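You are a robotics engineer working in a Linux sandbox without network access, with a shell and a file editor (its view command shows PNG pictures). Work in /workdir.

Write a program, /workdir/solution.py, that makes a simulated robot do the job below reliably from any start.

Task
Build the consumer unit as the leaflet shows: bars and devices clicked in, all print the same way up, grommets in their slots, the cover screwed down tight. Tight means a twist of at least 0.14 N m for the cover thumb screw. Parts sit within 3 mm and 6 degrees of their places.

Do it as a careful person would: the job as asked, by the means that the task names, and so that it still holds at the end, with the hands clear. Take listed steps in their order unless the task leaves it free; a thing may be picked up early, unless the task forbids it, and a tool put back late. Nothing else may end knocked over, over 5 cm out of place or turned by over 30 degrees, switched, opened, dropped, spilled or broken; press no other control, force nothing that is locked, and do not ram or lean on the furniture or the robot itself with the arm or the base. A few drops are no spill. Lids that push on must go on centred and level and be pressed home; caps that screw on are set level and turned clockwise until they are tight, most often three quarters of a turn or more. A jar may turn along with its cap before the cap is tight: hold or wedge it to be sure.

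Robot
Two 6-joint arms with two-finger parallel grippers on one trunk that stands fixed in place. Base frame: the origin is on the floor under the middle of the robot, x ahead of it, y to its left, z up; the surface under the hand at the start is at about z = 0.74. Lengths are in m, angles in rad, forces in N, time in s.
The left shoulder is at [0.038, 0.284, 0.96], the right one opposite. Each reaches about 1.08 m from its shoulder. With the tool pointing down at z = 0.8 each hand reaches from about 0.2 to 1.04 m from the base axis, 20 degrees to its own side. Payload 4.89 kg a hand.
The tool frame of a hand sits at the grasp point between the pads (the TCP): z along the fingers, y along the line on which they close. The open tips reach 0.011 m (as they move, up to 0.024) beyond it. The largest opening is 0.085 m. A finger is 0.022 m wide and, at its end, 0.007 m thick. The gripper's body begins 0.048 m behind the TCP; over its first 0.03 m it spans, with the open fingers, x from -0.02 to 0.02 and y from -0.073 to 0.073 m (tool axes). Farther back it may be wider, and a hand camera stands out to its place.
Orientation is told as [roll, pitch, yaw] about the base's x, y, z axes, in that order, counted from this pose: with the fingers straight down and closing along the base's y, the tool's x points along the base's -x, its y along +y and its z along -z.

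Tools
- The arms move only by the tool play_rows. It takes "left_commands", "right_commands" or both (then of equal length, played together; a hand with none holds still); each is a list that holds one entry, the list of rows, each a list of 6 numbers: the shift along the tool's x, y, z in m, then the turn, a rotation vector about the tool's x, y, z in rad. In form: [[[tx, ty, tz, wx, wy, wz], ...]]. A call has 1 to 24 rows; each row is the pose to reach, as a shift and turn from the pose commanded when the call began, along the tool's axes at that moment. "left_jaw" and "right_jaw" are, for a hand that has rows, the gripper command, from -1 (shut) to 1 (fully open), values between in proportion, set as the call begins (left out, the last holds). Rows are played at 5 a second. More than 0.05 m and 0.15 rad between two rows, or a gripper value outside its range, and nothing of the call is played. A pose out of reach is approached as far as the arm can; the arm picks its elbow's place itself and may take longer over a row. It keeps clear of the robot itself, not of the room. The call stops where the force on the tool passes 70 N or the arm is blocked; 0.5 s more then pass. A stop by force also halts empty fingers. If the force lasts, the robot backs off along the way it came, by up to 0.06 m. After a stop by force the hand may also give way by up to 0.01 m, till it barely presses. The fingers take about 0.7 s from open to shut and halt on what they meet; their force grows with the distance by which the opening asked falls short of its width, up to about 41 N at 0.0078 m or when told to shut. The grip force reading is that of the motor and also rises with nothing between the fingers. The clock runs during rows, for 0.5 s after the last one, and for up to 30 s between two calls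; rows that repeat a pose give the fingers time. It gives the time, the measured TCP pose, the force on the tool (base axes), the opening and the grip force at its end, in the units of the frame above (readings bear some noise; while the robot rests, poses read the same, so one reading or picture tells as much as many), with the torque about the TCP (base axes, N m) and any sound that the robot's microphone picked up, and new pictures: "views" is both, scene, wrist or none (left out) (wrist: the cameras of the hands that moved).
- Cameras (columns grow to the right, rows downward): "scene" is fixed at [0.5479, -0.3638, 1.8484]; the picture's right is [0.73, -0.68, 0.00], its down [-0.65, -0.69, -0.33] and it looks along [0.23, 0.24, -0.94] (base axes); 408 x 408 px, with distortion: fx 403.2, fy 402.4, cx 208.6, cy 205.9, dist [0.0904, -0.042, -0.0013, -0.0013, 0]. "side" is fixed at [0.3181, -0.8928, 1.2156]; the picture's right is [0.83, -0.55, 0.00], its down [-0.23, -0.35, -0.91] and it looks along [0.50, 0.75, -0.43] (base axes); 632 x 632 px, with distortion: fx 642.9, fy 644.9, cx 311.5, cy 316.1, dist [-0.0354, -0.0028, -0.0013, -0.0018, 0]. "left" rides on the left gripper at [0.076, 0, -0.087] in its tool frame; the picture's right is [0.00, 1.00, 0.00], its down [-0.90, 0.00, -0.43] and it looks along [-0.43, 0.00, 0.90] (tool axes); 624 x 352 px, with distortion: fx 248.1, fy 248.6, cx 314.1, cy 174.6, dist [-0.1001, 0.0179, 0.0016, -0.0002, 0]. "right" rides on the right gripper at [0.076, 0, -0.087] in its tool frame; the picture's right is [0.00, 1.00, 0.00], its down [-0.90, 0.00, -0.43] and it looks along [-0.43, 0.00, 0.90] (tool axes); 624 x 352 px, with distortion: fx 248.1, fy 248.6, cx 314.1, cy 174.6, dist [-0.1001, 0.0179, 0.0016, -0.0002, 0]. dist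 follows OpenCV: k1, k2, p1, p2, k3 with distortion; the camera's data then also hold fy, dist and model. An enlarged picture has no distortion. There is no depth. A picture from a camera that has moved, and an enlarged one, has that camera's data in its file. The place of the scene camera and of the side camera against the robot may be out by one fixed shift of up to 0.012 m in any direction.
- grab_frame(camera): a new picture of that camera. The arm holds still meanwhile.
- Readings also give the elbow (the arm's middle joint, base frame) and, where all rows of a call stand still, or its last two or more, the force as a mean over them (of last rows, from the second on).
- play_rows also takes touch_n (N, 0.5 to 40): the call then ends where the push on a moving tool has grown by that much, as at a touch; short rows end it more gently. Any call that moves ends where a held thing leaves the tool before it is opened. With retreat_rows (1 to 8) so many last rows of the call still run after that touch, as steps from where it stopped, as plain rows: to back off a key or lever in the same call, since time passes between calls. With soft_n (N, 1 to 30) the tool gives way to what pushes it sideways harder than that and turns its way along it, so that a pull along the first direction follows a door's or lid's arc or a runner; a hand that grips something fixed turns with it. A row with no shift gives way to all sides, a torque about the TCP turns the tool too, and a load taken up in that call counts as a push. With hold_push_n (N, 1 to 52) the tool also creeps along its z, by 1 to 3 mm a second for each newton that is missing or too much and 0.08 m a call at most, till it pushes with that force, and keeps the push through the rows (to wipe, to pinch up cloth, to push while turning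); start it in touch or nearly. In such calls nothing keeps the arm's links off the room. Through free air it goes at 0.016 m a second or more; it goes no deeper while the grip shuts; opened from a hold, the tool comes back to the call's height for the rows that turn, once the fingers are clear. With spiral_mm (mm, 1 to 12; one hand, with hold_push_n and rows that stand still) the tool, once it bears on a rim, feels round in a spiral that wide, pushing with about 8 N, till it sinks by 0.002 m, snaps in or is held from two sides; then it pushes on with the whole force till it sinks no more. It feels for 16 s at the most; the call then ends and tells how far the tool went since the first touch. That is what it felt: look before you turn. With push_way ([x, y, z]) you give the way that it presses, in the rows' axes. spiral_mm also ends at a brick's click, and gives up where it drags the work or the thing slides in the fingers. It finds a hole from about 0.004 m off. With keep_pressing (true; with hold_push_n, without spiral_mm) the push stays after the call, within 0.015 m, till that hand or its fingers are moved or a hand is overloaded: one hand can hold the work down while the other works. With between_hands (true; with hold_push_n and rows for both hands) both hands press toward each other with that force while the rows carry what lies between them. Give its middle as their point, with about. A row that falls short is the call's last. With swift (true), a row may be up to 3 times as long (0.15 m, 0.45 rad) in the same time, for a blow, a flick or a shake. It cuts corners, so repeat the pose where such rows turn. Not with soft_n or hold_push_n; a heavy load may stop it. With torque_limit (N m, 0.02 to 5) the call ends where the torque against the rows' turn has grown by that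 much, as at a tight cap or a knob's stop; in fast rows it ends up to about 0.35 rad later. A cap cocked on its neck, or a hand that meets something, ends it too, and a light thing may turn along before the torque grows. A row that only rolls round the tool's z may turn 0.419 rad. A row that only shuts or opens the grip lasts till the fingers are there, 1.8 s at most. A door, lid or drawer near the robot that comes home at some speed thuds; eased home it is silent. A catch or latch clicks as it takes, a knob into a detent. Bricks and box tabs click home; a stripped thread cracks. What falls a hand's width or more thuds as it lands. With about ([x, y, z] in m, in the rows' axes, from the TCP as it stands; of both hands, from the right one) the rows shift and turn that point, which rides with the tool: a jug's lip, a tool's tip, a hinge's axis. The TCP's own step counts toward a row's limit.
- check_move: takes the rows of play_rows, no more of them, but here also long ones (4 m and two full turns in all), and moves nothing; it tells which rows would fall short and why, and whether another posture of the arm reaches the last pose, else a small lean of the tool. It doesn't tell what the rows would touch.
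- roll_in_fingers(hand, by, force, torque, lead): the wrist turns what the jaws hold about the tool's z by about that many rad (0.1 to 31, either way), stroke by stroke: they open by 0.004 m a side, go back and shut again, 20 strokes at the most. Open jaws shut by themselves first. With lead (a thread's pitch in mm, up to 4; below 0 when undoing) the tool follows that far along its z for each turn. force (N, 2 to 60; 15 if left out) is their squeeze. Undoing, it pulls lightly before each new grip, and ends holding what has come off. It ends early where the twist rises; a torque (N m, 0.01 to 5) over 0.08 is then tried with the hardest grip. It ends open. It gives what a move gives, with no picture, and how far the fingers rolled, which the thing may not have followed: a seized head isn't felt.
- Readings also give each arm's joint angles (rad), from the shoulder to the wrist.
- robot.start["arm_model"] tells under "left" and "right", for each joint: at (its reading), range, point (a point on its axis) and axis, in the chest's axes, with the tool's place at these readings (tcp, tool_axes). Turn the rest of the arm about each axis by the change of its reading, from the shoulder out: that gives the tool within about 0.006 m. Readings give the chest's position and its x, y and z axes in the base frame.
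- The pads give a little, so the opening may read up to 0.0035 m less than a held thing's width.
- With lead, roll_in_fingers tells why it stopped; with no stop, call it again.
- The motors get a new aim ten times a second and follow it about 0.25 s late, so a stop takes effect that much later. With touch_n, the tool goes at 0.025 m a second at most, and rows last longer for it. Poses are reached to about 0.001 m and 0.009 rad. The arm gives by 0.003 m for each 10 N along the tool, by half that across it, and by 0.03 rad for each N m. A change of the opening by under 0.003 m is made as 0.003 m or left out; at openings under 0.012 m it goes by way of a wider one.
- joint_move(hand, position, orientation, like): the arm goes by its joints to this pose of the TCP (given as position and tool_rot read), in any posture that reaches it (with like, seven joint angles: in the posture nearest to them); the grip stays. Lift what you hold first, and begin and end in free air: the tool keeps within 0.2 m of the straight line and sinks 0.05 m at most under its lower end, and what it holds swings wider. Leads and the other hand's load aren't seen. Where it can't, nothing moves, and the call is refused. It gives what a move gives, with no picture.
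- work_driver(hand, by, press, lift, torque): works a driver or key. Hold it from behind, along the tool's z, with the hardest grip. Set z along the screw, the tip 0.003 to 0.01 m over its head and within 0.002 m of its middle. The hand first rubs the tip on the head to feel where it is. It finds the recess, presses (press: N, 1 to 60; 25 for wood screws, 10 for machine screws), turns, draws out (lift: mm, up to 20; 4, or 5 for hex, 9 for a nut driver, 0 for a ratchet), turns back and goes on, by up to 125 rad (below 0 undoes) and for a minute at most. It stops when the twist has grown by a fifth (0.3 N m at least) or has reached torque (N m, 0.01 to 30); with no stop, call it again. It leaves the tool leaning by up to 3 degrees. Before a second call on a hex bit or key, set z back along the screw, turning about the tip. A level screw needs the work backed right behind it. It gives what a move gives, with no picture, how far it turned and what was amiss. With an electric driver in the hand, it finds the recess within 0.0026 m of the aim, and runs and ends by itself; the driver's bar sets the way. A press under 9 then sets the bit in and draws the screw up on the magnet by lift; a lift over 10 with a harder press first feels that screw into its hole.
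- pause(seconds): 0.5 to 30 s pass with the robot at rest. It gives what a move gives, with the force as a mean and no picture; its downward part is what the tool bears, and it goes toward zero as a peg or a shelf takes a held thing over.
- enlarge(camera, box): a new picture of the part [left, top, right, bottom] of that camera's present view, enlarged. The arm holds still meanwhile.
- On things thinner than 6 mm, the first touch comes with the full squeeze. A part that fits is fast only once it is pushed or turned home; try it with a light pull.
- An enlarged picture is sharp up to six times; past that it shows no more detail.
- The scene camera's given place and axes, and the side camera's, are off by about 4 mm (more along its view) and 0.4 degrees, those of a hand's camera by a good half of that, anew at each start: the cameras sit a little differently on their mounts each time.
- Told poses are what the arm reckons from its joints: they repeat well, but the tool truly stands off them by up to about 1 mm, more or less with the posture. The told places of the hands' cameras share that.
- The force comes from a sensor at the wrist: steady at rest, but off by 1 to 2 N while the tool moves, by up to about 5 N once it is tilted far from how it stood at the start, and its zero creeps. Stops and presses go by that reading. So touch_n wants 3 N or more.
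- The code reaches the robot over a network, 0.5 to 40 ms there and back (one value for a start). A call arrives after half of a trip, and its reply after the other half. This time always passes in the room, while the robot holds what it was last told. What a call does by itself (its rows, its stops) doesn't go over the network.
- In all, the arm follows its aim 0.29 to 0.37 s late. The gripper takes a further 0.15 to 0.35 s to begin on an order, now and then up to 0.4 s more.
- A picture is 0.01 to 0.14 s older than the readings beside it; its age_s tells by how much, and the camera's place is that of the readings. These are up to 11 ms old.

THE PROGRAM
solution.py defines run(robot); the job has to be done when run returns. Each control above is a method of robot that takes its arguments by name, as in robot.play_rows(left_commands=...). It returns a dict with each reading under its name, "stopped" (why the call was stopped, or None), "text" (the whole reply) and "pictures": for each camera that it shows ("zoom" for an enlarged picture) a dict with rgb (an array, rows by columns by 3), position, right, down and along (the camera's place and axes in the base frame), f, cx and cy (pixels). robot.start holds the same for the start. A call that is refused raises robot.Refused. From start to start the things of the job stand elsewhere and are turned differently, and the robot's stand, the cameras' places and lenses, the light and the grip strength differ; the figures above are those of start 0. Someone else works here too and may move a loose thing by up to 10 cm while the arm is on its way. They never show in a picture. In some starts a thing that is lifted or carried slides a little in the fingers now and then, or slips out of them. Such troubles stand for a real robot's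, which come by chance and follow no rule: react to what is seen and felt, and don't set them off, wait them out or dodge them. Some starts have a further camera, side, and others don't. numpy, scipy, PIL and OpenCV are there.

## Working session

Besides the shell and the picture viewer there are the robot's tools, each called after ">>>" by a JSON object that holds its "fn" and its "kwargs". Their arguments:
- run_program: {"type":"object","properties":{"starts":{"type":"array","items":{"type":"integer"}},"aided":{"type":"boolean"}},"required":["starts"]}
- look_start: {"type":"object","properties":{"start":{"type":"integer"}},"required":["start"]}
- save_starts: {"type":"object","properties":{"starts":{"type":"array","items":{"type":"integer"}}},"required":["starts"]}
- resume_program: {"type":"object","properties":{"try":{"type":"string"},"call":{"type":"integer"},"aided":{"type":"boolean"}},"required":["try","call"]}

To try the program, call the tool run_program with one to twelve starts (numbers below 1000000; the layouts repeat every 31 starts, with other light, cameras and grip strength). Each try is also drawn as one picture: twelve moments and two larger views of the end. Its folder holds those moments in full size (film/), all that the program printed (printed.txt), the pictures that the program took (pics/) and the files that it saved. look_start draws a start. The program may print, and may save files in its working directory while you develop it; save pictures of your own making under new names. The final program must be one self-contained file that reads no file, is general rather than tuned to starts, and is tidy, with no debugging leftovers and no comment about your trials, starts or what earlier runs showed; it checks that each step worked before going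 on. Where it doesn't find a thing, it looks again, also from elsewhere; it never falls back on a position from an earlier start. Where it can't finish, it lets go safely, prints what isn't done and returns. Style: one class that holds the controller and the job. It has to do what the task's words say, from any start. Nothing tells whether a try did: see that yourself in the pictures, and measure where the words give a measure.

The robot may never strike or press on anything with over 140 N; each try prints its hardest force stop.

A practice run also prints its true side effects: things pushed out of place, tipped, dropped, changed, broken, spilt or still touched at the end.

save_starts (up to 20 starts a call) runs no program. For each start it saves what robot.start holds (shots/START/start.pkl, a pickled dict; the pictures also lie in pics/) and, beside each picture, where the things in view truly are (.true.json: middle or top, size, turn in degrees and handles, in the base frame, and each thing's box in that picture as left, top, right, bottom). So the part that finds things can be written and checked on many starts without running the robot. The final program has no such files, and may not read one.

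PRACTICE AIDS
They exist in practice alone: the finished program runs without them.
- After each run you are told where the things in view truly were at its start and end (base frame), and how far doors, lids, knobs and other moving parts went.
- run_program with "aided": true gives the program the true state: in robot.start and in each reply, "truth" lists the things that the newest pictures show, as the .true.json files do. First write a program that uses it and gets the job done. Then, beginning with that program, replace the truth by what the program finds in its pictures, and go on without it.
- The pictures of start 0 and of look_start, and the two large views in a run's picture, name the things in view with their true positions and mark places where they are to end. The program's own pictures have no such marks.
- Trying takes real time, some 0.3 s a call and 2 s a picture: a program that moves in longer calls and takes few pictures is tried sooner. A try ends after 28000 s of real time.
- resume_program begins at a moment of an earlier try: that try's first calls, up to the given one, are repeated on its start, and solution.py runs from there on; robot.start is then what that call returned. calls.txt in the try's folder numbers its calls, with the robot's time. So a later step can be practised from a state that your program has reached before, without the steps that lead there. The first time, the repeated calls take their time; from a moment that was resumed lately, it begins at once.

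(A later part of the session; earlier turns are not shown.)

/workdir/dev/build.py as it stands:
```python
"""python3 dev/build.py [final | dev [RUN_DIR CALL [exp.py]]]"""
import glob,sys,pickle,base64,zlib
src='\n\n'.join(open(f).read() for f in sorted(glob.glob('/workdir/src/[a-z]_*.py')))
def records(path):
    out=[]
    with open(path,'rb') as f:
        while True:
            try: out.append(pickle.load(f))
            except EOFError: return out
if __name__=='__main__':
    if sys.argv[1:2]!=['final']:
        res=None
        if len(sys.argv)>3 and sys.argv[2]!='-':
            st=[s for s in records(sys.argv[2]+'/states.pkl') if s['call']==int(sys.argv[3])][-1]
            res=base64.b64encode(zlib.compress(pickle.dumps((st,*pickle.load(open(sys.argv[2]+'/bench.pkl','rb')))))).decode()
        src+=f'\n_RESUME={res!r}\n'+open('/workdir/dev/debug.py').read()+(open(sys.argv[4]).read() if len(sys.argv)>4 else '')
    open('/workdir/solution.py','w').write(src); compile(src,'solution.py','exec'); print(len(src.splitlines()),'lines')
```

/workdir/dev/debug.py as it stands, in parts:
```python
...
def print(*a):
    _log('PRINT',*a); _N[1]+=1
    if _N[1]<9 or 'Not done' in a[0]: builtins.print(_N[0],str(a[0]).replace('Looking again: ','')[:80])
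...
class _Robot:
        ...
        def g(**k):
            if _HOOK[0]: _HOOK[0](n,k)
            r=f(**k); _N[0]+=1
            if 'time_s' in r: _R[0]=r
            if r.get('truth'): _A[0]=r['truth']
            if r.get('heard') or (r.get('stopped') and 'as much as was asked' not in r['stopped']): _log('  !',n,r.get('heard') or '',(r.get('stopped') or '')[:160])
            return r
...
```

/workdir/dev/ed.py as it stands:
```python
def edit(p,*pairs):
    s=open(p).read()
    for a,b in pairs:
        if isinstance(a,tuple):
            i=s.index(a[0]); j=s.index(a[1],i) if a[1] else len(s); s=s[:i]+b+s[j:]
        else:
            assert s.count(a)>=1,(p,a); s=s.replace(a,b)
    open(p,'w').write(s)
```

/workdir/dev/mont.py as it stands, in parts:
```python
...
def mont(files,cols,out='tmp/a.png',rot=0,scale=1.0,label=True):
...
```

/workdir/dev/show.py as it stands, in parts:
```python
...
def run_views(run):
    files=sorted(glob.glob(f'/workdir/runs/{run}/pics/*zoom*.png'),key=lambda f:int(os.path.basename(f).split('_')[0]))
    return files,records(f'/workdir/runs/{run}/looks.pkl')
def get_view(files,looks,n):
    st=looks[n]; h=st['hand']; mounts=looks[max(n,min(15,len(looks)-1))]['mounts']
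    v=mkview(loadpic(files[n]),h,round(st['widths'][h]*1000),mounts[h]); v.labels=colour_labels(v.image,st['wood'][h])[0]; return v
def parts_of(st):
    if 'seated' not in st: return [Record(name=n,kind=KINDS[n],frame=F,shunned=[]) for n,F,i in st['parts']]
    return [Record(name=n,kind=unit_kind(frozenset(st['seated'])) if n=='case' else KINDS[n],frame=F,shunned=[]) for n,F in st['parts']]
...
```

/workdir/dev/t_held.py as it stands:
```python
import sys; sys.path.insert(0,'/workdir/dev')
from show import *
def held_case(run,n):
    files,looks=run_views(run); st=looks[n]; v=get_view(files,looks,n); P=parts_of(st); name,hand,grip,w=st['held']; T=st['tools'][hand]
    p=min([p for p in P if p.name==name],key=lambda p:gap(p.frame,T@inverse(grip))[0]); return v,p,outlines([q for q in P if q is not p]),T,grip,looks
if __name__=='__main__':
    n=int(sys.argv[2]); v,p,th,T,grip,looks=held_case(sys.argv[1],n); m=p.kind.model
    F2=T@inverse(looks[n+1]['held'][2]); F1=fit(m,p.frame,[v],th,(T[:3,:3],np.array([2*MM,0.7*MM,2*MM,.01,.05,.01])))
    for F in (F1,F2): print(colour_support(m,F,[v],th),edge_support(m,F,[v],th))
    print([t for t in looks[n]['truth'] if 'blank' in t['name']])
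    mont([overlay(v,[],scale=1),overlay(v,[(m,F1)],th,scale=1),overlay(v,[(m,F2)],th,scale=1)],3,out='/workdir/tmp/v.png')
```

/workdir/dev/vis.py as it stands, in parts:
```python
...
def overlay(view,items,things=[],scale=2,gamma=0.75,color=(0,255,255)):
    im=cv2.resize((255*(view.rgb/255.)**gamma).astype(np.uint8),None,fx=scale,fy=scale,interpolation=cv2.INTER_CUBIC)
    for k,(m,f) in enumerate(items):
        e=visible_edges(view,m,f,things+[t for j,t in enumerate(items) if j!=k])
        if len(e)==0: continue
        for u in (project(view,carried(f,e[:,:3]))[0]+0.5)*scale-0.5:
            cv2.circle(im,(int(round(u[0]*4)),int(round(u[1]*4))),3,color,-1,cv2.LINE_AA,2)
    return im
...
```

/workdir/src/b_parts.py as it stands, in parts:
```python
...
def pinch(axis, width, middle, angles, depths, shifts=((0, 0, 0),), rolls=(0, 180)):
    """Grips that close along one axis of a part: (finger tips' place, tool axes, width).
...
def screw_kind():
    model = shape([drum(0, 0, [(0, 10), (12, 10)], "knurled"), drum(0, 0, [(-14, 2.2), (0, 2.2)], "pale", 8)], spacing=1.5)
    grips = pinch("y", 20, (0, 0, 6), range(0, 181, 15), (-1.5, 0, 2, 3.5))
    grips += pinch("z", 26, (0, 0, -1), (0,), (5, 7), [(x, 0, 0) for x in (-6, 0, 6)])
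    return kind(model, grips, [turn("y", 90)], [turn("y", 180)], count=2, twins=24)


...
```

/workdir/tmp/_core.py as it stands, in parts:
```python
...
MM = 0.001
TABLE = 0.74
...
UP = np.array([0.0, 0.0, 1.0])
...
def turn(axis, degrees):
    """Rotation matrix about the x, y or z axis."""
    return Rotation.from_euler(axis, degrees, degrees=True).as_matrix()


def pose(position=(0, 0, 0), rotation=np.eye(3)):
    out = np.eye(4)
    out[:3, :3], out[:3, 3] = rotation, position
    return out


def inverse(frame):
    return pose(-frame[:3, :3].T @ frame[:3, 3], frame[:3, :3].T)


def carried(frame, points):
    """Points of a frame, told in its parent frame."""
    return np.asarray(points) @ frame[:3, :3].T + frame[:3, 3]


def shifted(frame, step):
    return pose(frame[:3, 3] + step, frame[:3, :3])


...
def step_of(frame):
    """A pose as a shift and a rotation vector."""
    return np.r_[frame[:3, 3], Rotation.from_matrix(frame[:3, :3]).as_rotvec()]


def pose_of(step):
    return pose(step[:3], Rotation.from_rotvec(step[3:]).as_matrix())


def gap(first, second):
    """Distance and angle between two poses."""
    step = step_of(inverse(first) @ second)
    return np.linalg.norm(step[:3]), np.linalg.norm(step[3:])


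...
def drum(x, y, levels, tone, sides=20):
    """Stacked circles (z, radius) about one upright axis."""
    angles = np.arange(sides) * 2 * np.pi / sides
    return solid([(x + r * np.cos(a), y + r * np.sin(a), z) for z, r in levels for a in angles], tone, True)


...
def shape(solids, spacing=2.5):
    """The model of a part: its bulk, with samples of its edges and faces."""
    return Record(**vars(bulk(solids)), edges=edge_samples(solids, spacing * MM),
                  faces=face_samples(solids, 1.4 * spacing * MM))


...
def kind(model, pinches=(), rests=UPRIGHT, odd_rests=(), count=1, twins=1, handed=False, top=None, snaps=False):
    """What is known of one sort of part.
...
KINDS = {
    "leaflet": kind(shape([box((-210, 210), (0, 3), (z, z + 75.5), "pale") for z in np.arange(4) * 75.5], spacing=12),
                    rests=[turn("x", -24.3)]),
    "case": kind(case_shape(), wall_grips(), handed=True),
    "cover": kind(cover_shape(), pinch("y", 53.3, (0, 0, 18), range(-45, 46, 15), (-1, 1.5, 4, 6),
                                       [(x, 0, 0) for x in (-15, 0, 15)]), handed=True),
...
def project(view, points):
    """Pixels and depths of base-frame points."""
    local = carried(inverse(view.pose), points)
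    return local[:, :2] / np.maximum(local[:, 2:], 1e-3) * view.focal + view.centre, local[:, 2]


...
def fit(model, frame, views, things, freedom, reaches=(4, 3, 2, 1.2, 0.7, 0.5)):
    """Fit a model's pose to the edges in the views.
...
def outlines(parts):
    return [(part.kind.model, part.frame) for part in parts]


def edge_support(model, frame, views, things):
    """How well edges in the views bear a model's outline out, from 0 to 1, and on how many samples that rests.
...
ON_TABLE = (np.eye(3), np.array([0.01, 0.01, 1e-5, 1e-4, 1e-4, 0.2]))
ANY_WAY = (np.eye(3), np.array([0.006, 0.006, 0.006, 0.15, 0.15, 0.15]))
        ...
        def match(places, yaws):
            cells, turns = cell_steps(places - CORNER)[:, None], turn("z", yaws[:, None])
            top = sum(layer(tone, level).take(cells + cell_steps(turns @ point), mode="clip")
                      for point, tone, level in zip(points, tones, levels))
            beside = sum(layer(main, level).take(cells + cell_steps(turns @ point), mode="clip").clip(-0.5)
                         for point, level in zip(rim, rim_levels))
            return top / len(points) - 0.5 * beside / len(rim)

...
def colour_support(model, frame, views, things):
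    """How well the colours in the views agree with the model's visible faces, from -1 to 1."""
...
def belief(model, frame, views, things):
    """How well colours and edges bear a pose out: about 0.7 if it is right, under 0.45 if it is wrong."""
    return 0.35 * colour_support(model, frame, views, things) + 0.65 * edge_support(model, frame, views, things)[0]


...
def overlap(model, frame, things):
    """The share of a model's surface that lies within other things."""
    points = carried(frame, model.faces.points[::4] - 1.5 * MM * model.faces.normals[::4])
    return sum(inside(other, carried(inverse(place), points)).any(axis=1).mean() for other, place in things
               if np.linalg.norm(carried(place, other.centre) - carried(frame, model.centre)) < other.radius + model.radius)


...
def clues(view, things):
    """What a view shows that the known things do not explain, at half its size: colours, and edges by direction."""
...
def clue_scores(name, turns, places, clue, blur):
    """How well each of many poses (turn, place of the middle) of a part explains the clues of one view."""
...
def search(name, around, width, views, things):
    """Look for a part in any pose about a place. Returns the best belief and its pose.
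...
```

View /workdir/tmp/v.png

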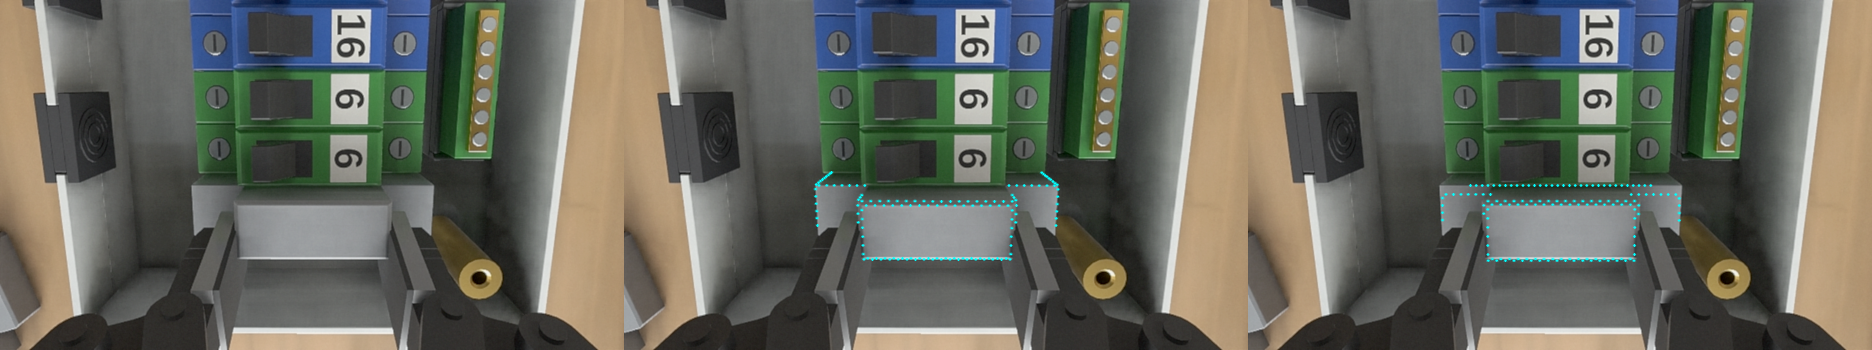

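```bash
cd /workdir; cat > dev/stat.py <<'EOF'
import re,sys,glob,numpy as np
def lines(pat):
    for f in sorted(glob.glob(f'/workdir/runs/{sys.argv[1]}_start*/log.txt')):
        part=''
        for l in open(f):
            m=re.search(r' move (.*?) (left|right) w (\d+) tilt (\S+) > (\S+)',l)
            if m: part=f'{m[1]} w{m[3]} {m[4]}>{m[5]}'
            if re.search(pat,l): yield f.split('start')[1].split('/')[0],part,l.strip()
def nums(l): return np.array([float(x) for g in re.findall(r'\[([^\]]*)\]',l)[:2] for x in g.replace(',',' ').split()])
if __name__=='__main__':
  if 'held' in sys.argv:
    B=[]
    for s,p,l in lines(' held #'):
        v=nums(l); b=float(l.split()[4]); B.append(b)
        if np.linalg.norm(v[:3])>3 or np.linalg.norm(v[3:])>3 or b<0.52: print(s,p,l[l.index('#'):])
    print(len(B),np.percentile(B,[0,1,5,50]))
  if 'case' in sys.argv:
    B=[]
    for s,p,l in lines(' case #'):
        v=nums(l); b=float(l.split()[4]); B.append(b)
        if np.linalg.norm(v[:2])>2.5 or b<0.55: print(s,p,l[l.index('#'):])
    print(len(B),np.percentile(B,[0,1,5,50]))
  if 'misfit' in sys.argv:
    for s,p,l in lines(' misfit'):
        v=nums(l)
        if np.linalg.norm(v[:3])>2.5 or np.linalg.norm(v[3:])>3.5 or ('False' in l and not re.match('grommet|cover|screw',p)): print(s,p,l.split()[0],l[l.index('['):])
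EOF
python3 dev/stat.py 017 held misfit
```

```text
1 screw w20 30>-60 #121 0.82 [5.7 -0.1 -0.6][0.0 1.0 -0.0]
14 isolator w45 60>-30 #52 0.5 0.26 [0.5 0.6 -1.6][0.1 0.1 0.2]
14 blue breaker w45 -45>45 #100 0.8 0.46 [1.7 -0.9 -1.4][0.2 -4.6 0.2]
14 blank w45 60>-30 #119 0.35 [-0.1 0.3 0.2][-0.1 0.4 0.0]
14 screw w20 -30>60 #212 0.62 [2.2 0.2 -2.5][-0.0 -11.9 0.0]
14 screw w20 -30>60 #213 0.78 [-4.6 0.2 -4.3][-0.0 1.1 -0.0]
2 grommet w12 0>0 #60 0.81 [1.0 0.1 -5.8][0.0 -0.6 0.0]
2 isolator w45 -30>60 #72 0.78 0.24 [-1.5 -0.5 -2.2][0.1 4.3 -0.1]
2 RCD w45 0>0 #83 0.69 0.49 [-0.3 0.2 -3.8][0.0 -1.4 0.0]
3 yellow breaker w45 0>0 #81 0.8 0.62 [-0.6 0.7 -4.3][-0.1 -1.0 0.0]
3 blank w45 15>15 #123 0.79 [-5.6 0.1 -0.9][-0.0 9.7 0.1]
3 blank w45 15>15 #126 0.75 [3.3 0.1 -0.0][0.0 -5.1 0.1]
3 blank w45 15>15 #144 0.72 [-5.5 0.2 -1.1][-0.0 9.7 -0.0]
3 blank w45 15>15 #146 0.76 [3.1 0.1 0.4][-0.0 -3.8 -0.0]
3 blank w45 15>15 #164 0.71 [-5.5 -0.1 -1.0][0.1 9.7 -0.0]
3 blank w45 30>-60 #186 0.79 [-0.3 -0.1 -4.2][-0.2 0.9 0.1]
3 blank w45 30>-60 #188 0.89 [0.5 -0.2 -4.7][0.3 2.2 -0.1]
4 RCD w45 -30>60 #61 0.75 0.36 [1.3 0.1 -3.0][-0.1 0.7 -0.0]
4 red breaker w45 0>0 #67 0.78 0.55 [0.9 0.1 -3.7][-0.0 -0.8 0.0]
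4 blue breaker w45 15>15 #76 0.85 0.57 [1.9 -0.2 -2.0][0.1 -4.0 0.0]
4 blank w45 45>-45 #120 0.58 [-0.2 0.0 -0.5][-0.2 3.0 0.1]
5 green bar w56 -30>60 #50 0.5 [-0.3 -0.4 -1.3][-0.1 0.0 0.1]
5 blank w45 60>-30 #117 0.5 [0.5 0.3 0.4][0.1 -0.4 -0.0]
6 blank w45 60>-30 #100 0.5 [-0.2 -0.5 0.2][-0.1 -0.1 0.0]
7 blue bar w56 -30>60 #16 0.5 [0.0 -0.3 -1.3][-0.4 -0.0 -0.1]
7 blue breaker w45 0>0 #77 0.51 0.28 [-0.1 -0.6 0.0][0.1 -0.4 -0.0]
7 green breaker w45 0>0 #87 0.39 0.13 [0.4 -0.6 -0.3][0.1 -0.4 -0.0]
7 blank w45 60>-30 #92 0.5 [-0.7 0.5 -1.8][-0.1 0.8 0.1]
7 blank w45 60>-30 #97 0.51 [-0.1 0.5 -1.4][-0.1 0.4 0.1]
8 RCD w45 -15>75 #90 0.35 0.1 [0.7 0.4 0.7][0.1 -0.1 -0.0]
8 blank w45 60>-30 #148 0.5 [0.3 -0.0 0.2][-0.1 -0.6 -0.0]
8 blank w45 -45>45 #153 0.49 [-0.6 -0.0 -0.8][0.0 1.1 -0.0]
8 blank w45 -45>45 #154 0.44 [0.0 0.1 -0.3][-0.0 -0.3 -0.0]
518 [0.35   0.5    0.5385 0.78  ]
1 screw w20 -30>60 509 [-0.8 -0.0 -2.6][0.2 0.9 -0.0] snapped False
1 screw w20 30>-60 649 [0.3 -0.2 0.4][0.2 -4.7 -0.1] snapped False
10 screw w20 -30>60 662 [-0.9 -0.2 -2.5][-0.2 0.9 -0.1] snapped False
14 green breaker w45 15>15 464 [-0.3 0.0 3.7][0.2 -0.2 0.0] snapped True
14 green breaker w45 15>15 486 [-0.3 -0.0 3.6][0.1 -0.2 0.1] snapped True
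14 screw w20 -30>60 634 [-0.7 -0.1 -2.4][-0.0 1.2 -0.2] snapped False
14 screw w20 -30>60 836 [-1.7 -0.2 -5.4][3.2 -4.9 0.1] snapped False
4 screw w20 45>-45 602 [-0.5 -0.0 -0.3][-1.1 -5.6 0.0] snapped False
4 screw w20 -30>60 663 [-1.2 -0.1 -3.9][0.5 1.4 0.2] snapped False
5 screw w20 -30>60 664 [-1.0 -0.0 -4.0][-0.1 1.4 -0.2] snapped False
5 screw w20 -30>60 792 [-0.6 -0.1 -3.1][1.8 -1.5 0.5] snapped False
6 screw w20 -30>60 622 [-0.6 -0.2 -3.3][2.4 -3.2 -0.2] snapped False
9 green bar w56 -15>-15 171 [0.1 0.1 -0.5][-7.8 -0.1 0.1] snapped True
9 screw w20 -30>60 564 [-0.8 0.0 -3.0][0.2 1.1 -0.5] snapped False
9 screw w20 -30>60 606 [-0.5 -0.4 -2.5][0.2 0.9 0.1] snapped False
```

```bash
cd /workdir; cat > dev/t_held2.py <<'EOF'
import sys,re; sys.path.insert(0,'/workdir/dev')
from t_held import *
IN=np.array([2*MM,0.7*MM,2*MM,.01,.05,.01]); out=[]
for s in sys.argv[2:]:
    run=f'{sys.argv[1]}_start{s}'; files,looks=run_views(run); import t_held; t_held.run_views=lambda r:(files,looks)
    for l in open(f'/workdir/runs/{run}/log.txt'):
        m=re.search(r' held #(\d+)',l)
        if not m: continue
        n=int(m[1]); v,p,th,T,grip,_=held_case(run,n); M=p.kind.model; fr=(T[:3,:3],IN)
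        C={'one':fit(M,p.frame,[v],th,fr),'wide':fit(M,p.frame,[v],th,fr,(7,5,4,3,2,1.2,.7,.5)),'down':fit(M,shifted(p.frame,-5*MM*UP),[v],th,fr)}
        for k,sl in enumerate([side*step for step in np.diag([7*MM,0,7*MM,0,0.2,0])[[0,2,4]] for side in (-1,1)]): C[f's{k}']=fit(M,T@pose_of(sl)@inverse(grip),[v],th,fr)
        c=carried(p.frame,M.centre); tr=min(looks[n]['truth'],key=lambda t:np.linalg.norm(t['centre']-c))
        row={k:(belief(M,F,[v],th),overlap(M,F,th),carried(F,M.centre)-tr['centre'],np.degrees(np.arccos(F[2,2].clip(-1,1)))-tr['tilt'],gap(F@pose(M.centre),C['one']@pose(M.centre))) for k,F in C.items()}
        out.append((s,n,p.name,np.linalg.norm(tr['centre']-c),row))
pickle.dump(out,open(f'/workdir/tmp/held{sys.argv[2]}.pkl','wb'))
EOF
export OMP_NUM_THREADS=1 OPENBLAS_NUM_THREADS=1; (timeout 570 python3 dev/t_held2.py 017 1 2 3 4 5 6 & timeout 570 python3 dev/t_held2.py 017 7 8 9 10 13 14; wait)
python3 - <<'EOF'
import pickle,numpy as np
R=pickle.load(open('tmp/held1.pkl','rb'))+pickle.load(open('tmp/held7.pkl','rb'))
f=lambda k,r:f'{k} b{r[0]:.2f} o{r[1]:.2f} e{np.linalg.norm(r[2])*1000:.1f}/{r[3]:.0f}'
for s,n,name,d,row in R:
    k=max(row,key=lambda k:row[k][0]); g=row[k][4]
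    if (row[k][0]>row['one'][0]+0.04 and (g[0]>.0015 or g[1]>.04)) or (d<.012 and np.linalg.norm(row['one'][2])>.0035): print(s,n,name,'' if d<.012 else 'NOTRUTH',f('one',row['one']),'|',f('wide',row['wide']),'|',f('down',row['down']),'|',f(k,row[k]))
EOF
```

```text
1 74 blue breaker  one b0.72 o0.00 e1.1/1 | wide b0.72 o0.00 e1.1/1 | down b0.70 o0.00 e2.6/0 | s4 b0.78 o0.00 e5.7/9
1 111 screw NOTRUTH one b0.65 o0.00 e128.6/1 | wide b0.66 o0.00 e128.7/1 | down b0.73 o0.00 e124.6/0 | down b0.73 o0.00 e124.6/0
1 112 screw NOTRUTH one b0.75 o0.00 e65.4/0 | wide b0.75 o0.00 e65.4/0 | down b0.82 o0.00 e63.4/1 | down b0.82 o0.00 e63.4/1
1 121 screw NOTRUTH one b0.76 o0.00 e74.9/1 | wide b0.76 o0.00 e74.9/1 | down b0.56 o0.00 e74.3/0 | s2 b0.82 o0.00 e73.7/1
2 60 grommet  one b0.73 o0.00 e3.7/-1 | wide b0.73 o0.00 e3.7/-1 | down b0.82 o0.00 e0.9/-0 | down b0.82 o0.00 e0.9/-0
3 123 blank  one b0.59 o0.00 e0.8/-1 | wide b0.59 o0.00 e0.8/-1 | down b0.53 o0.00 e3.5/2 | s4 b0.79 o0.00 e6.4/8
3 124 blank  one b0.77 o0.00 e5.1/-4 | wide b0.77 o0.00 e4.3/-5 | down b0.61 o0.00 e7.9/-4 | one b0.77 o0.00 e5.1/-4
3 125 blank  one b0.78 o0.00 e3.8/-5 | wide b0.78 o0.00 e3.8/-5 | down b0.63 o0.00 e6.8/-5 | wide b0.78 o0.00 e3.8/-5
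3 144 blank  one b0.59 o0.00 e1.0/-0 | wide b0.59 o0.00 e1.0/-0 | down b0.52 o0.00 e2.8/2 | s4 b0.72 o0.00 e6.4/9
3 145 blank  one b0.77 o0.00 e5.3/-5 | wide b0.77 o0.00 e5.3/-5 | down b0.65 o0.00 e9.3/-6 | wide b0.77 o0.00 e5.3/-5
3 164 blank  one b0.60 o0.00 e1.0/-0 | wide b0.60 o0.00 e1.0/-0 | down b0.52 o0.00 e2.7/2 | s4 b0.71 o0.00 e6.3/9
3 165 blank  one b0.75 o0.00 e5.4/-7 | wide b0.75 o0.00 e5.4/-7 | down b0.62 o0.00 e9.5/-6 | one b0.75 o0.00 e5.4/-7
3 186 blank  one b0.61 o0.00 e3.1/-1 | wide b0.78 o0.00 e1.2/-1 | down b0.79 o0.00 e1.0/-1 | s1 b0.79 o0.00 e1.4/-1
4 40 grommet  one b0.76 o0.00 e0.7/1 | wide b0.76 o0.00 e0.7/1 | down b0.82 o0.00 e5.0/0 | down b0.82 o0.00 e5.0/0
4 137 screw NOTRUTH one b0.80 o0.00 e69.2/0 | wide b0.80 o0.00 e69.2/0 | down b0.46 o0.00 e67.9/0 | s2 b0.85 o0.00 e65.9/1
4 148 screw NOTRUTH one b0.76 o0.00 e132.8/1 | wide b0.76 o0.00 e132.8/1 | down b0.86 o0.00 e128.6/0 | down b0.86 o0.00 e128.6/0
4 149 screw NOTRUTH one b0.80 o0.00 e75.0/0 | wide b0.79 o0.00 e75.0/0 | down b0.87 o0.00 e72.0/0 | down b0.87 o0.00 e72.0/0
5 141 screw NOTRUTH one b0.78 o0.00 e86.2/89 | wide b0.78 o0.00 e86.2/89 | down b0.82 o0.00 e83.4/89 | down b0.82 o0.00 e83.4/89
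5 158 screw NOTRUTH one b0.68 o0.00 e127.2/0 | wide b0.67 o0.00 e127.2/0 | down b0.77 o0.00 e123.2/0 | down b0.77 o0.00 e123.2/0
5 159 screw NOTRUTH one b0.68 o0.00 e67.4/0 | wide b0.68 o0.00 e67.4/0 | down b0.79 o0.00 e64.7/1 | down b0.79 o0.00 e64.7/1
5 191 screw NOTRUTH one b0.67 o0.00 e133.8/1 | wide b0.67 o0.00 e133.8/1 | down b0.81 o0.00 e130.8/0 | down b0.81 o0.00 e130.8/0
5 192 screw NOTRUTH one b0.74 o0.00 e74.8/0 | wide b0.74 o0.00 e74.8/0 | down b0.81 o0.00 e73.9/0 | down b0.81 o0.00 e73.9/0
6 86 green breaker  one b0.76 o0.00 e1.0/-0 | wide b0.76 o0.00 e1.0/-0 | down b0.82 o0.00 e3.2/0 | down b0.82 o0.00 e3.2/0
6 123 screw NOTRUTH one b0.59 o0.00 e129.7/1 | wide b0.59 o0.00 e129.8/0 | down b0.72 o0.00 e125.1/1 | down b0.72 o0.00 e125.1/1
6 124 screw NOTRUTH one b0.65 o0.00 e68.7/0 | wide b0.64 o0.00 e68.6/0 | down b0.76 o0.00 e66.1/1 | down b0.76 o0.00 e66.1/1
6 132 screw NOTRUTH one b0.52 o0.00 e131.9/1 | wide b0.52 o0.00 e131.9/1 | down b0.78 o0.00 e127.8/0 | down b0.78 o0.00 e127.8/0
6 133 screw NOTRUTH one b0.68 o0.00 e75.5/0 | wide b0.66 o0.00 e75.6/0 | down b0.75 o0.00 e73.9/0 | down b0.75 o0.00 e73.9/0
8 119 yellow breaker  one b0.65 o0.00 e1.0/0 | wide b0.65 o0.00 e1.0/0 | down b0.64 o0.00 e1.6/0 | s4 b0.71 o0.00 e9.5/16
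8 153 blank  one b0.49 o0.00 e4.7/0 | wide b0.48 o0.00 e4.6/0 | down b0.69 o0.00 e1.2/0 | down b0.69 o0.00 e1.2/0
8 154 blank  one b0.44 o0.00 e4.5/-3 | wide b0.44 o0.00 e4.5/-3 | down b0.60 o0.00 e2.0/-3 | down b0.60 o0.00 e2.0/-3
8 155 blank  one b0.52 o0.00 e3.8/-2 | wide b0.52 o0.00 e3.8/-2 | down b0.64 o0.00 e1.9/-2 | down b0.64 o0.00 e1.9/-2
8 156 blank  one b0.53 o0.00 e3.3/-3 | wide b0.53 o0.00 e3.3/-3 | down b0.62 o0.00 e2.4/-2 | down b0.62 o0.00 e2.4/-2
8 157 blank  one b0.53 o0.00 e2.4/-1 | wide b0.53 o0.00 e2.4/-1 | down b0.63 o0.00 e3.0/-1 | down b0.63 o0.00 e3.0/-1
8 158 blank  one b0.54 o0.00 e3.3/-2 | wide b0.54 o0.00 e3.3/-2 | down b0.65 o0.00 e2.0/-2 | down b0.65 o0.00 e2.0/-2
8 159 blank  one b0.59 o0.00 e1.1/-0 | wide b0.59 o0.00 e1.1/-0 | down b0.65 o0.00 e1.9/-0 | down b0.65 o0.00 e1.9/-0
8 196 screw NOTRUTH one b0.62 o0.00 e127.4/1 | wide b0.63 o0.00 e127.4/1 | down b0.72 o0.00 e123.2/0 | down b0.72 o0.00 e123.2/0
8 197 screw NOTRUTH one b0.70 o0.00 e67.4/0 | wide b0.70 o0.00 e67.4/0 | down b0.81 o0.00 e65.2/1 | down b0.81 o0.00 e65.2/1
8 208 screw NOTRUTH one b0.65 o0.00 e132.8/1 | wide b0.67 o0.00 e132.8/1 | down b0.86 o0.00 e128.8/1 | down b0.86 o0.00 e128.8/1
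8 209 screw NOTRUTH one b0.79 o0.00 e75.1/0 | wide b0.78 o0.00 e75.2/0 | down b0.86 o0.00 e73.5/1 | down b0.86 o0.00 e73.5/1
9 130 screw NOTRUTH one b0.68 o0.00 e129.6/0 | wide b0.68 o0.00 e129.6/0 | down b0.72 o0.00 e125.9/0 | down b0.72 o0.00 e125.9/0
9 139 screw NOTRUTH one b0.69 o0.00 e132.6/0 | wide b0.69 o0.00 e132.6/0 | down b0.77 o0.00 e129.8/0 | down b0.77 o0.00 e129.8/0
9 140 screw NOTRUTH one b0.70 o0.00 e75.2/0 | wide b0.71 o0.00 e75.2/0 | down b0.78 o0.00 e74.0/0 | down b0.78 o0.00 e74.0/0
10 112 red breaker  one b0.74 o0.00 e1.1/-0 | wide b0.74 o0.00 e1.1/-0 | down b0.79 o0.00 e0.7/-0 | down b0.79 o0.00 e0.7/-0
10 163 screw NOTRUTH one b0.64 o0.00 e128.2/0 | wide b0.62 o0.00 e128.2/1 | down b0.69 o0.00 e124.2/0 | down b0.69 o0.00 e124.2/0
10 164 screw NOTRUTH one b0.68 o0.00 e66.7/0 | wide b0.68 o0.00 e66.7/0 | down b0.76 o0.00 e64.3/0 | down b0.76 o0.00 e64.3/0
10 175 screw NOTRUTH one b0.65 o0.00 e133.0/1 | wide b0.65 o0.00 e133.0/1 | down b0.80 o0.00 e129.1/0 | down b0.80 o0.00 e129.1/0
10 176 screw NOTRUTH one b0.71 o0.00 e75.3/0 | wide b0.71 o0.00 e75.3/0 | down b0.80 o0.00 e73.9/0 | down b0.80 o0.00 e73.9/0
14 161 screw NOTRUTH one b0.53 o0.00 e135.7/0 | wide b0.53 o0.00 e135.7/0 | down b0.72 o0.00 e131.6/0 | down b0.72 o0.00 e131.6/0
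14 162 screw NOTRUTH one b0.55 o0.00 e76.4/0 | wide b0.55 o0.00 e76.4/0 | down b0.69 o0.00 e74.3/0 | down b0.69 o0.00 e74.3/0
14 163 screw NOTRUTH one b0.52 o0.00 e77.3/1 | wide b0.52 o0.00 e77.3/1 | down b0.69 o0.00 e74.8/0 | down b0.69 o0.00 e74.8/0
14 164 screw NOTRUTH one b0.56 o0.00 e77.3/1 | wide b0.56 o0.00 e77.3/1 | down b0.72 o0.00 e75.0/0 | down b0.72 o0.00 e75.0/0
14 165 screw NOTRUTH one b0.55 o0.00 e77.6/0 | wide b0.55 o0.00 e77.6/0 | down b0.67 o0.00 e75.4/1 | down b0.67 o0.00 e75.4/1
14 186 screw NOTRUTH one b0.61 o0.00 e130.3/1 | wide b0.61 o0.00 e130.3/1 | down b0.62 o0.00 e126.4/1 | s4 b0.65 o0.00 e128.2/14
14 211 screw NOTRUTH one b0.53 o0.00 e133.9/0 | wide b0.53 o0.00 e133.9/0 | down b0.77 o0.00 e130.1/0 | down b0.77 o0.00 e130.1/0
14 212 screw NOTRUTH one b0.53 o0.00 e75.3/0 | wide b0.53 o0.00 e75.3/0 | down b0.74 o0.00 e73.5/0 | down b0.74 o0.00 e73.5/0
14 213 screw NOTRUTH one b0.60 o0.00 e75.3/0 | wide b0.60 o0.00 e75.3/0 | down b0.42 o0.00 e73.7/0 | s3 b0.78 o0.00 e74.8/1
```

```bash
cd /workdir; cat > tmp/t.py <<'EOF'
import sys; sys.path.insert(0,'/workdir/dev')
from t_held import *
files,looks=run_views('017_start2'); print({str([t[k] for k in('size','centre','tilt','foot_top_z')]) for l in looks for t in (l['truth'] or []) if 'screw' in t['name']})
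ims=[]
def crop(v,F,th,draw):
    m=KINDS['screw'].model; u=project(v,carried(F,m.centre[None]))[0][0]; r=0.026*v.focal/project(v,F[None,:3,3])[1][0]
    im=overlay(v,[(m,F)]*draw,th,scale=3); x,y,r=int(u[0]*3),int(u[1]*3),int(r*3); im=np.pad(im,((r,r),(r,r),(0,0)))
    return cv2.resize(im[y:y+2*r,x:x+2*r],(330,330),interpolation=cv2.INTER_AREA)
v=get_view(files,looks,147); P=parts_of(looks[148]); F=min([p.frame for p in P if p.name=='screw'],key=lambda F:abs(F[0,3]-.754)); ims+=[crop(v,F,[],0),crop(v,F,[],1)]
v,p,th,T,grip,_=held_case('017_start6',132); F=fit(p.kind.model,p.frame,[v],th,(T[:3,:3],np.array([2*MM,0.7*MM,2*MM,.01,.05,.01]))); ims+=[crop(v,F,th,0),crop(v,F,th,1)]
mont(ims,4,out='/workdir/tmp/v.png')
EOF
python3 tmp/t.py | cut -c1-500
```

```text
set()
```

View /workdir/tmp/v.png

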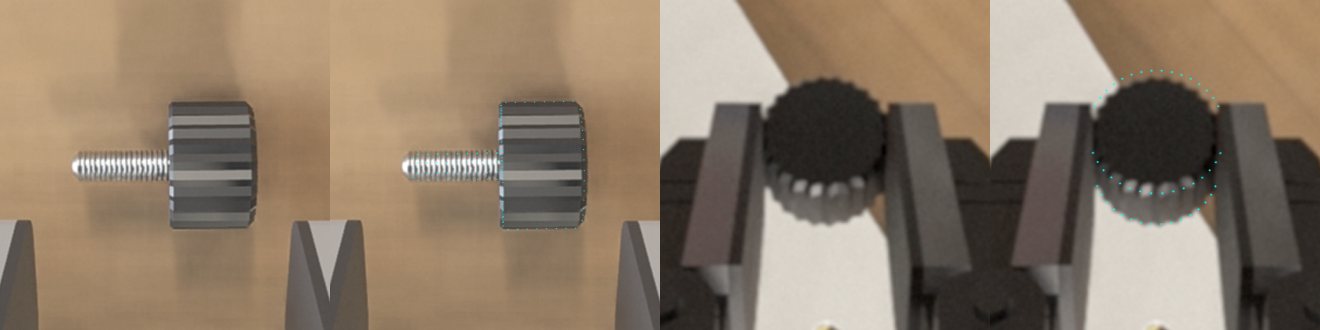

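```bash
cd /workdir; python3 - <<'EOF'
import sys; sys.path.insert(0,'dev')
from ed import edit
edit('src/b_parts.py',('''    model = shape([drum(0, 0, [(0, 10), (12, 10)], "knurled"), drum(0, 0, [(-14, 2.2), (0, 2.2)], "pale", 8)], spacing=1.5)
''','''    model = shape([drum(0, 0, [(0, 9.9), (12, 9.9), (13.2, 8.7)], "knurled"),
                   drum(0, 0, [(-14.8, 2.2), (0, 2.2)], "pale", 8)], spacing=1.5)
'''),('pinch("z", 26, (0, 0, -1), (0,)','pinch("z", 28, (0, 0, -0.8), (0,)'))
EOF
for s in 1 5; do grep -B26 -m1 "does not go" runs/017_start$s/log.txt | cut -c13-110 | grep -v "case #"; done; grep -h -A14 "move screw.*final" runs/017_start*/log.txt | grep -c "feel calls"; python3 dev/stat.py 017 case
```

```text
==  17 screw real 1417
move screw right w 20 tilt 30 > -60 cost 18.9 final from [633.6 240.4 750.0] tip [0.0 0.0 6.0]
 confirm #118 screw 0.75 
 confirm #119 screw 0.74 
 grasp True w 0.02 F [-1.4, 1.8, 1.7]
 held #120 0.71 [0.3 -0.2 -0.4][-0.0 -0.5 -0.0]
 held #121 0.82 [5.7 -0.1 -0.6][0.0 1.0 -0.0]
 feel calls 2 off [-0.3 -0.6 13.2] F [-1.2, 0.3, 1.8]
 held #122 0.79 [0.2 -0.2 -0.3][0.0 0.7 -0.0]
 feel calls 2 off [-0.1 -0.3 13.2] F [-1.2, 0.7, 1.3]
 held #123 0.81 [0.3 0.1 0.3][0.0 0.1 -0.0]
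 feel calls 2 off [-0.3 -0.4 14.1] F [-1.1, 0.4, 1.2]
 held #124 0.8 [0.1 0.1 0.1][0.0 -0.1 -0.0]
 feel calls 2 off [-0.3 -0.5 14.5] F [-1.4, 0.3, 1.7]
 held #125 0.8 [0.1 -0.0 -0.3][0.0 0.2 -0.0]
 feel calls 2 off [-0.2 0.4 14.1] F [-1.1, 0.6, 1.6]
 held #126 0.78 [0.2 0.1 0.1][0.0 0.0 -0.0]
 feel calls 2 off [-0.4 -0.9 14.4] F [-1.9, 0.7, 2.2]
PRINT Looking again: the screw does not go into its seat.
 misfit [0.3 0.3 0.5][-0.0 -0.2 0.0] snapped False
==  16 screw real 1275
move screw left w 20 tilt 30 > -60 cost 18.7 final from [666.5 410.9 750.0] tip [0.0 0.0 6.0]
 confirm #132 screw 0.74 [-0.0 0.7 0.5][2.3 0.0 0.0]
 confirm #133 screw 0.76 
 grasp True w 0.0199 F [0.1, 0.4, 0.8]
 held #134 0.74 [0.2 -0.4 -0.4][0.0 0.4 -0.0]
 held #135 0.8 [0.4 -0.1 0.3][0.0 0.4 -0.0]
 feel calls 3 off [-0.1 0.6 9.4] F [4.2, 0.1, -1.2]
 held #136 0.78 [0.3 -0.1 -0.1][0.0 0.3 -0.0]
 feel calls 3 off [-0.1 0.4 9.7] F [2.6, 1.7, -0.6]
 held #137 0.78 [0.3 -0.1 0.0][0.0 -0.1 -0.0]
 feel calls 2 off [-0.3 -0.0 13.6] F [3.8, 0.6, 0.1]
 held #138 0.82 [0.3 0.0 -0.2][0.0 0.1 0.0]
 feel calls 2 off [-0.4 -0.1 13.0] F [3.8, 0.3, -0.4]
 held #139 0.79 [0.3 0.0 0.2][0.0 0.0 -0.0]
 feel calls 2 off [0.1 0.7 9.8] F [3.3, 0.2, -0.5]
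 held #140 0.8 [0.3 0.1 0.1][0.0 0.1 -0.0]
 feel calls 2 off [-0.2 -0.1 13.1] F [2.9, -0.1, -0.6]
PRINT Looking again: the screw does not go into its seat.
32
1 screw w20 30>-60 #121 0.83 115 [-2.5 1.2 -0.2][0.1 -0.0 -0.1]
1 screw w20 30>-60 #123 0.7 190 [-2.5 2.0 -0.5][-0.1 0.0 0.5]
14 screw w20 6>15 #186 0.23 325 [1.5 1.7 0.0][0.0 0.0 -0.4]
3 blank w45 15>15 #124 0.77 369 [-3.2 0.1 -0.1][0.2 0.1 -0.3]
3 blank w45 15>15 #125 0.37 372 [-0.8 -0.3 -0.2][0.1 0.0 -0.0]
3 blank w45 15>15 #145 0.36 374 [-1.4 -0.2 -0.2][0.1 0.1 -0.1]
3 blank w45 15>15 #165 0.4 376 [-0.5 -0.0 -0.1][0.2 0.1 -0.4]
3 blank w45 30>-60 #187 0.32 237 [-0.6 -2.2 0.4][0.0 -0.0 0.3]
5 screw w20 30>-60 #168 0.85 85 [-2.3 2.9 -0.5][0.0 -0.0 -0.5]
9 screw w20 -30>60 #139 0.75 324 [2.5 -0.9 -0.4][0.0 0.1 0.2]
710 [0.23   0.6309 0.6945 0.8   ]
```

```bash
cd /workdir; cat > tmp/t.py <<'EOF'
import sys; sys.path.insert(0,'/workdir/dev')
from show import *
files,looks=run_views('017_start3'); K=KINDS['blank']; m=K.model
V=[get_view(files,looks,n) for n in range(180,184)]; S=[get_view(files,looks,n) for n in range(166,180)]; P=parts_of(looks[184]); th=outlines(P)
print([t for t in looks[180]['truth'] if 'blank' in t['name'] or 'case' in t['name']][:3])
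F=pose((0.814,0.009,TABLE),turn('z',-94)); F=fit(m,F,V,th,ON_TABLE)
for W in (V,S): print(F[:3,3],colour_support(m,F,W,th),edge_support(m,F,W,th),overlap(m,F,th))
def crop(v,dr):
    u=project(v,carried(F,m.centre[None]))[0][0].astype(int); im=np.pad(overlay(v,[(m,F)]*dr,th,scale=1),((130,130),(130,130),(0,0))); return im[u[1]:u[1]+260,u[0]:u[0]+260]
mont([crop(v,0) for v in V]+[crop(v,1) for v in V],4,out='/workdir/tmp/v.png')
EOF
python3 tmp/t.py | cut -c1-600; grep -A22 -m1 "screw slipped" runs/017_start14/log.txt | cut -c1-150 | head -0;  awk '$1>=676 && $1<=740' runs/017_start14/log.txt | cut -c1-150
```

```text
[{'name': 'consumer unit case', 'centre': [0.856, 0.162, 0.767], 'size': [0.27, 0.18, 0.054], 'yaw': -94.0, 'tilt': 0, 'foot_top_z': [0.74, 0.794]}, {'name': 'grey way blank', 'centre': [0.814, 0.009, 0.772], 'size': [0.018, 0.08, 0.066], 'yaw': -94.0, 'tilt': 26, 'foot_top_z': [0.739, 0.806]}, {'name': 'grey way blank', 'centre': [0.667, 0.006, 0.749], 'size': [0.018, 0.08, 0.066], 'yaw': -167.0, 'tilt': 90, 'foot_top_z': [0.74, 0.758]}]
[0.8145 0.0096 0.74  ] 0.2842654603822471 (np.float64(0.29050868441360655), np.float64(577.0)) 0.0
[0.8145 0.0096 0.74  ] 0.29010934475281513 (np.float64(0.26965028840262517), np.float64(313.0)) 0.0
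 676   1384  feel calls 2 off [-0.4 0.9 7.4] F [1.1, 0.5, 1.5]
 678   1386  held #164 0.56 [0.2 -0.0 -0.2][0.0 0.6 -0.0]
 678   1386  case #164 0.78 117 [0.6 0.4 0.8][0.0 -0.1 -0.2]
 681   1390  feel calls 2 off [0.1 0.4 13.6] F [1.2, 0.0, 0.9]
 683   1391  held #165 0.55 [-0.2 0.0 -0.1][-0.0 0.1 -0.0]
 683   1391  case #165 0.78 117 [0.2 -0.1 0.9][0.0 -0.1 0.0]
 686   1395 PRINT Looking again: the screw slipped in the fingers.
 686   1395 recover screw w 0.0 at [867.9 -49.3 812.5]
 719   1439  confirm #166 screw 0.41 
 727   1450   search screw 0.03 0.63 [865.3 -55.4 800.6][-11.1 -5.0 -82.5] 5 s
 727   1450  hunt #180..184 screw last [867.9 -49.3 812.5] True 20 s ['[865.3 -55.4 800.6][-11.1 -5.0 -82.5]']
 727   1450 survey #166 73 s; missing [] case ['[804.7 57.4 740.0][-0.0 -0.0 -91.0]']
 727   1450 ==  17 screw real 1842
 727   1450 move screw right w 20 tilt 6 > 15 cost 5.3 final from [865.3 -55.4 800.6] tip [-0.9 0.0 2.6]
 730   1466  confirm #184 screw 0.8 [0.8 0.4 -0.1][-0.4 0.2 -2.1]
 733   1471  confirm #185 screw 0.82 
 736   1475  grasp True w 0.0203 F [-1.7, 2.0, -0.1]
 737   1477   ! play_rows thud 
 739   1479  held #186 0.61 [-1.0 0.3 -0.4][-0.0 -0.3 -0.0]
 739   1479  case #186 0.23 325 [1.5 1.7 0.0][0.0 0.0 -0.4]
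 739   1479 PRINT Looking again: the case is not where it was.
 739   1479 recover screw w 0.0203 at [867.5 -55.0 894.3]
```

View /workdir/tmp/v.png

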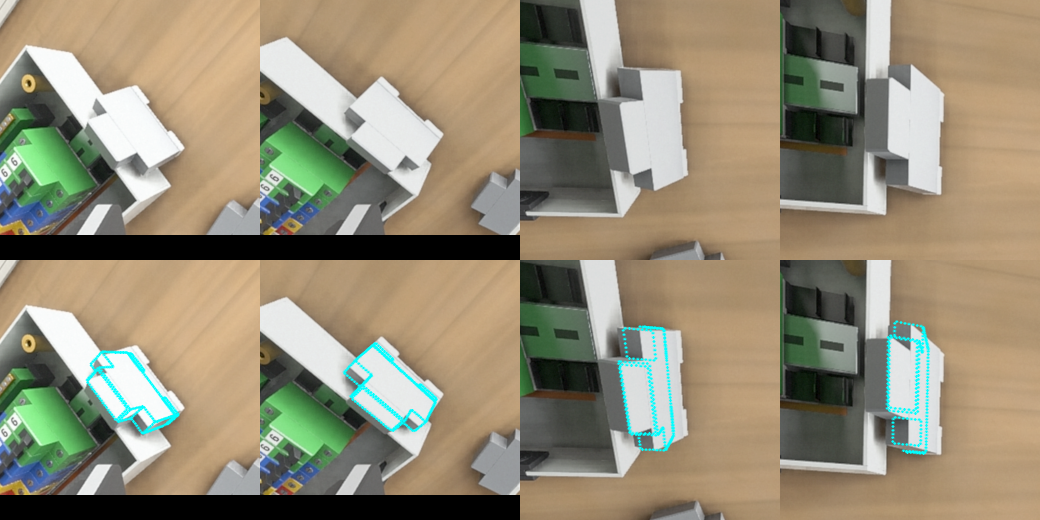

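```bash
cd /workdir; cat > tmp/t.py <<'EOF'
import sys,time; sys.path.insert(0,'/workdir/dev')
from show import *
files,looks=run_views('017_start3'); K=KINDS['blank']; m=K.model
V=[get_view(files,looks,n) for n in range(180,184)]; P=parts_of(looks[184]); th=outlines(P)
R=turn('z',-94)@turn('y',-26); F=pose(np.array([0.814,0.009,.772])-R@m.centre,R); F=fit(m,F,V,th,ANY_WAY)
print(step_of(F),colour_support(m,F,V,th),edge_support(m,F,V,th),overlap(m,F,th))
C=[clues(v,th) for v in V]
for k in range(3):
    b,G=search('blank',np.array([.784,-.1,.76]),0.06,V,th); print(b,step_of(G))
for blur in(5,3,1,0): print(blur,sum(clue_scores('blank',np.array([F[:3,:3],G[:3,:3]]),np.array([carried(F,m.centre),carried(G,m.centre)]),c,blur) for c in C))
files,looks=run_views('017_start14')
mont([overlay(get_view(files,looks,n),outlines(parts_of(looks[n+1])),scale=1) for n in (161,164)],2,out='/workdir/tmp/v.png')
print([(t['centre'],t['yaw']) for n in (150,161,164) for t in looks[n]['truth'] if 'case' in t['name']])
EOF
python3 tmp/t.py | cut -c1-300;  awk '$1>=650 && $1<=675' runs/017_start14/log.txt | cut -c13-150
```

```text
[ 0.8132 -0.005   0.7427 -0.3943 -0.3728 -1.6035] 0.31589944896542604 (np.float64(0.7164994320876821), np.float64(653.0)) 0.0
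0.378958934171733 [ 0.8129 -0.0028  0.7392 -0.1885 -0.1447 -1.6316]
0.42130755404613346 [ 0.8128 -0.0028  0.7412 -0.1846 -0.1346 -1.6287]
0.4021191387526302 [ 0.8128 -0.0028  0.7406 -0.135   0.1825  1.5009]
5 [1.4663 1.4711]
3 [1.5697 1.5937]
1 [1.5017 1.58  ]
0 [1.3304 1.3491]
[([0.803, 0.063, 0.767], -90.0), ([0.803, 0.063, 0.767], -90.0), ([0.803, 0.062, 0.767], -90.0)]
  ! roll_in_fingers  the twist at the wrist rose to the torque asked for
 roll 18.8 True z [85.9 85.8] w 0.0296 stopped: the twist at the wrist rose to the torque asked for
 case #158 0.74 300 [-0.0 -0.5 0.2][0.0 0.0 0.0]
==  17 screw real 1691
move screw left w 20 tilt -30 > 60 cost 18.1 final from [671.8 432.2 750.0] tip [0.0 0.0 6.0]
 confirm #159 screw 0.81 
 confirm #160 screw 0.71 
 grasp True w 0.0195 F [0.4, 0.8, -0.1]
 held #161 0.53 [0.2 -0.1 -0.2][0.0 0.4 -0.0]
 case #161 0.81 59 [0.4 0.4 0.5][-0.0 -0.0 0.0]
 held #162 0.55 [-0.3 -0.1 -0.1][0.0 0.5 -0.0]
 case #162 0.8 117 [0.2 0.2 0.8][0.0 -0.1 -0.0]
 feel calls 2 off [0.2 0.0 13.2] F [1.2, -0.2, 0.5]
 held #163 0.52 [-0.6 -0.1 0.0][0.0 0.2 -0.0]
 case #163 0.77 115 [0.2 -0.1 0.9][0.0 -0.1 0.1]
```

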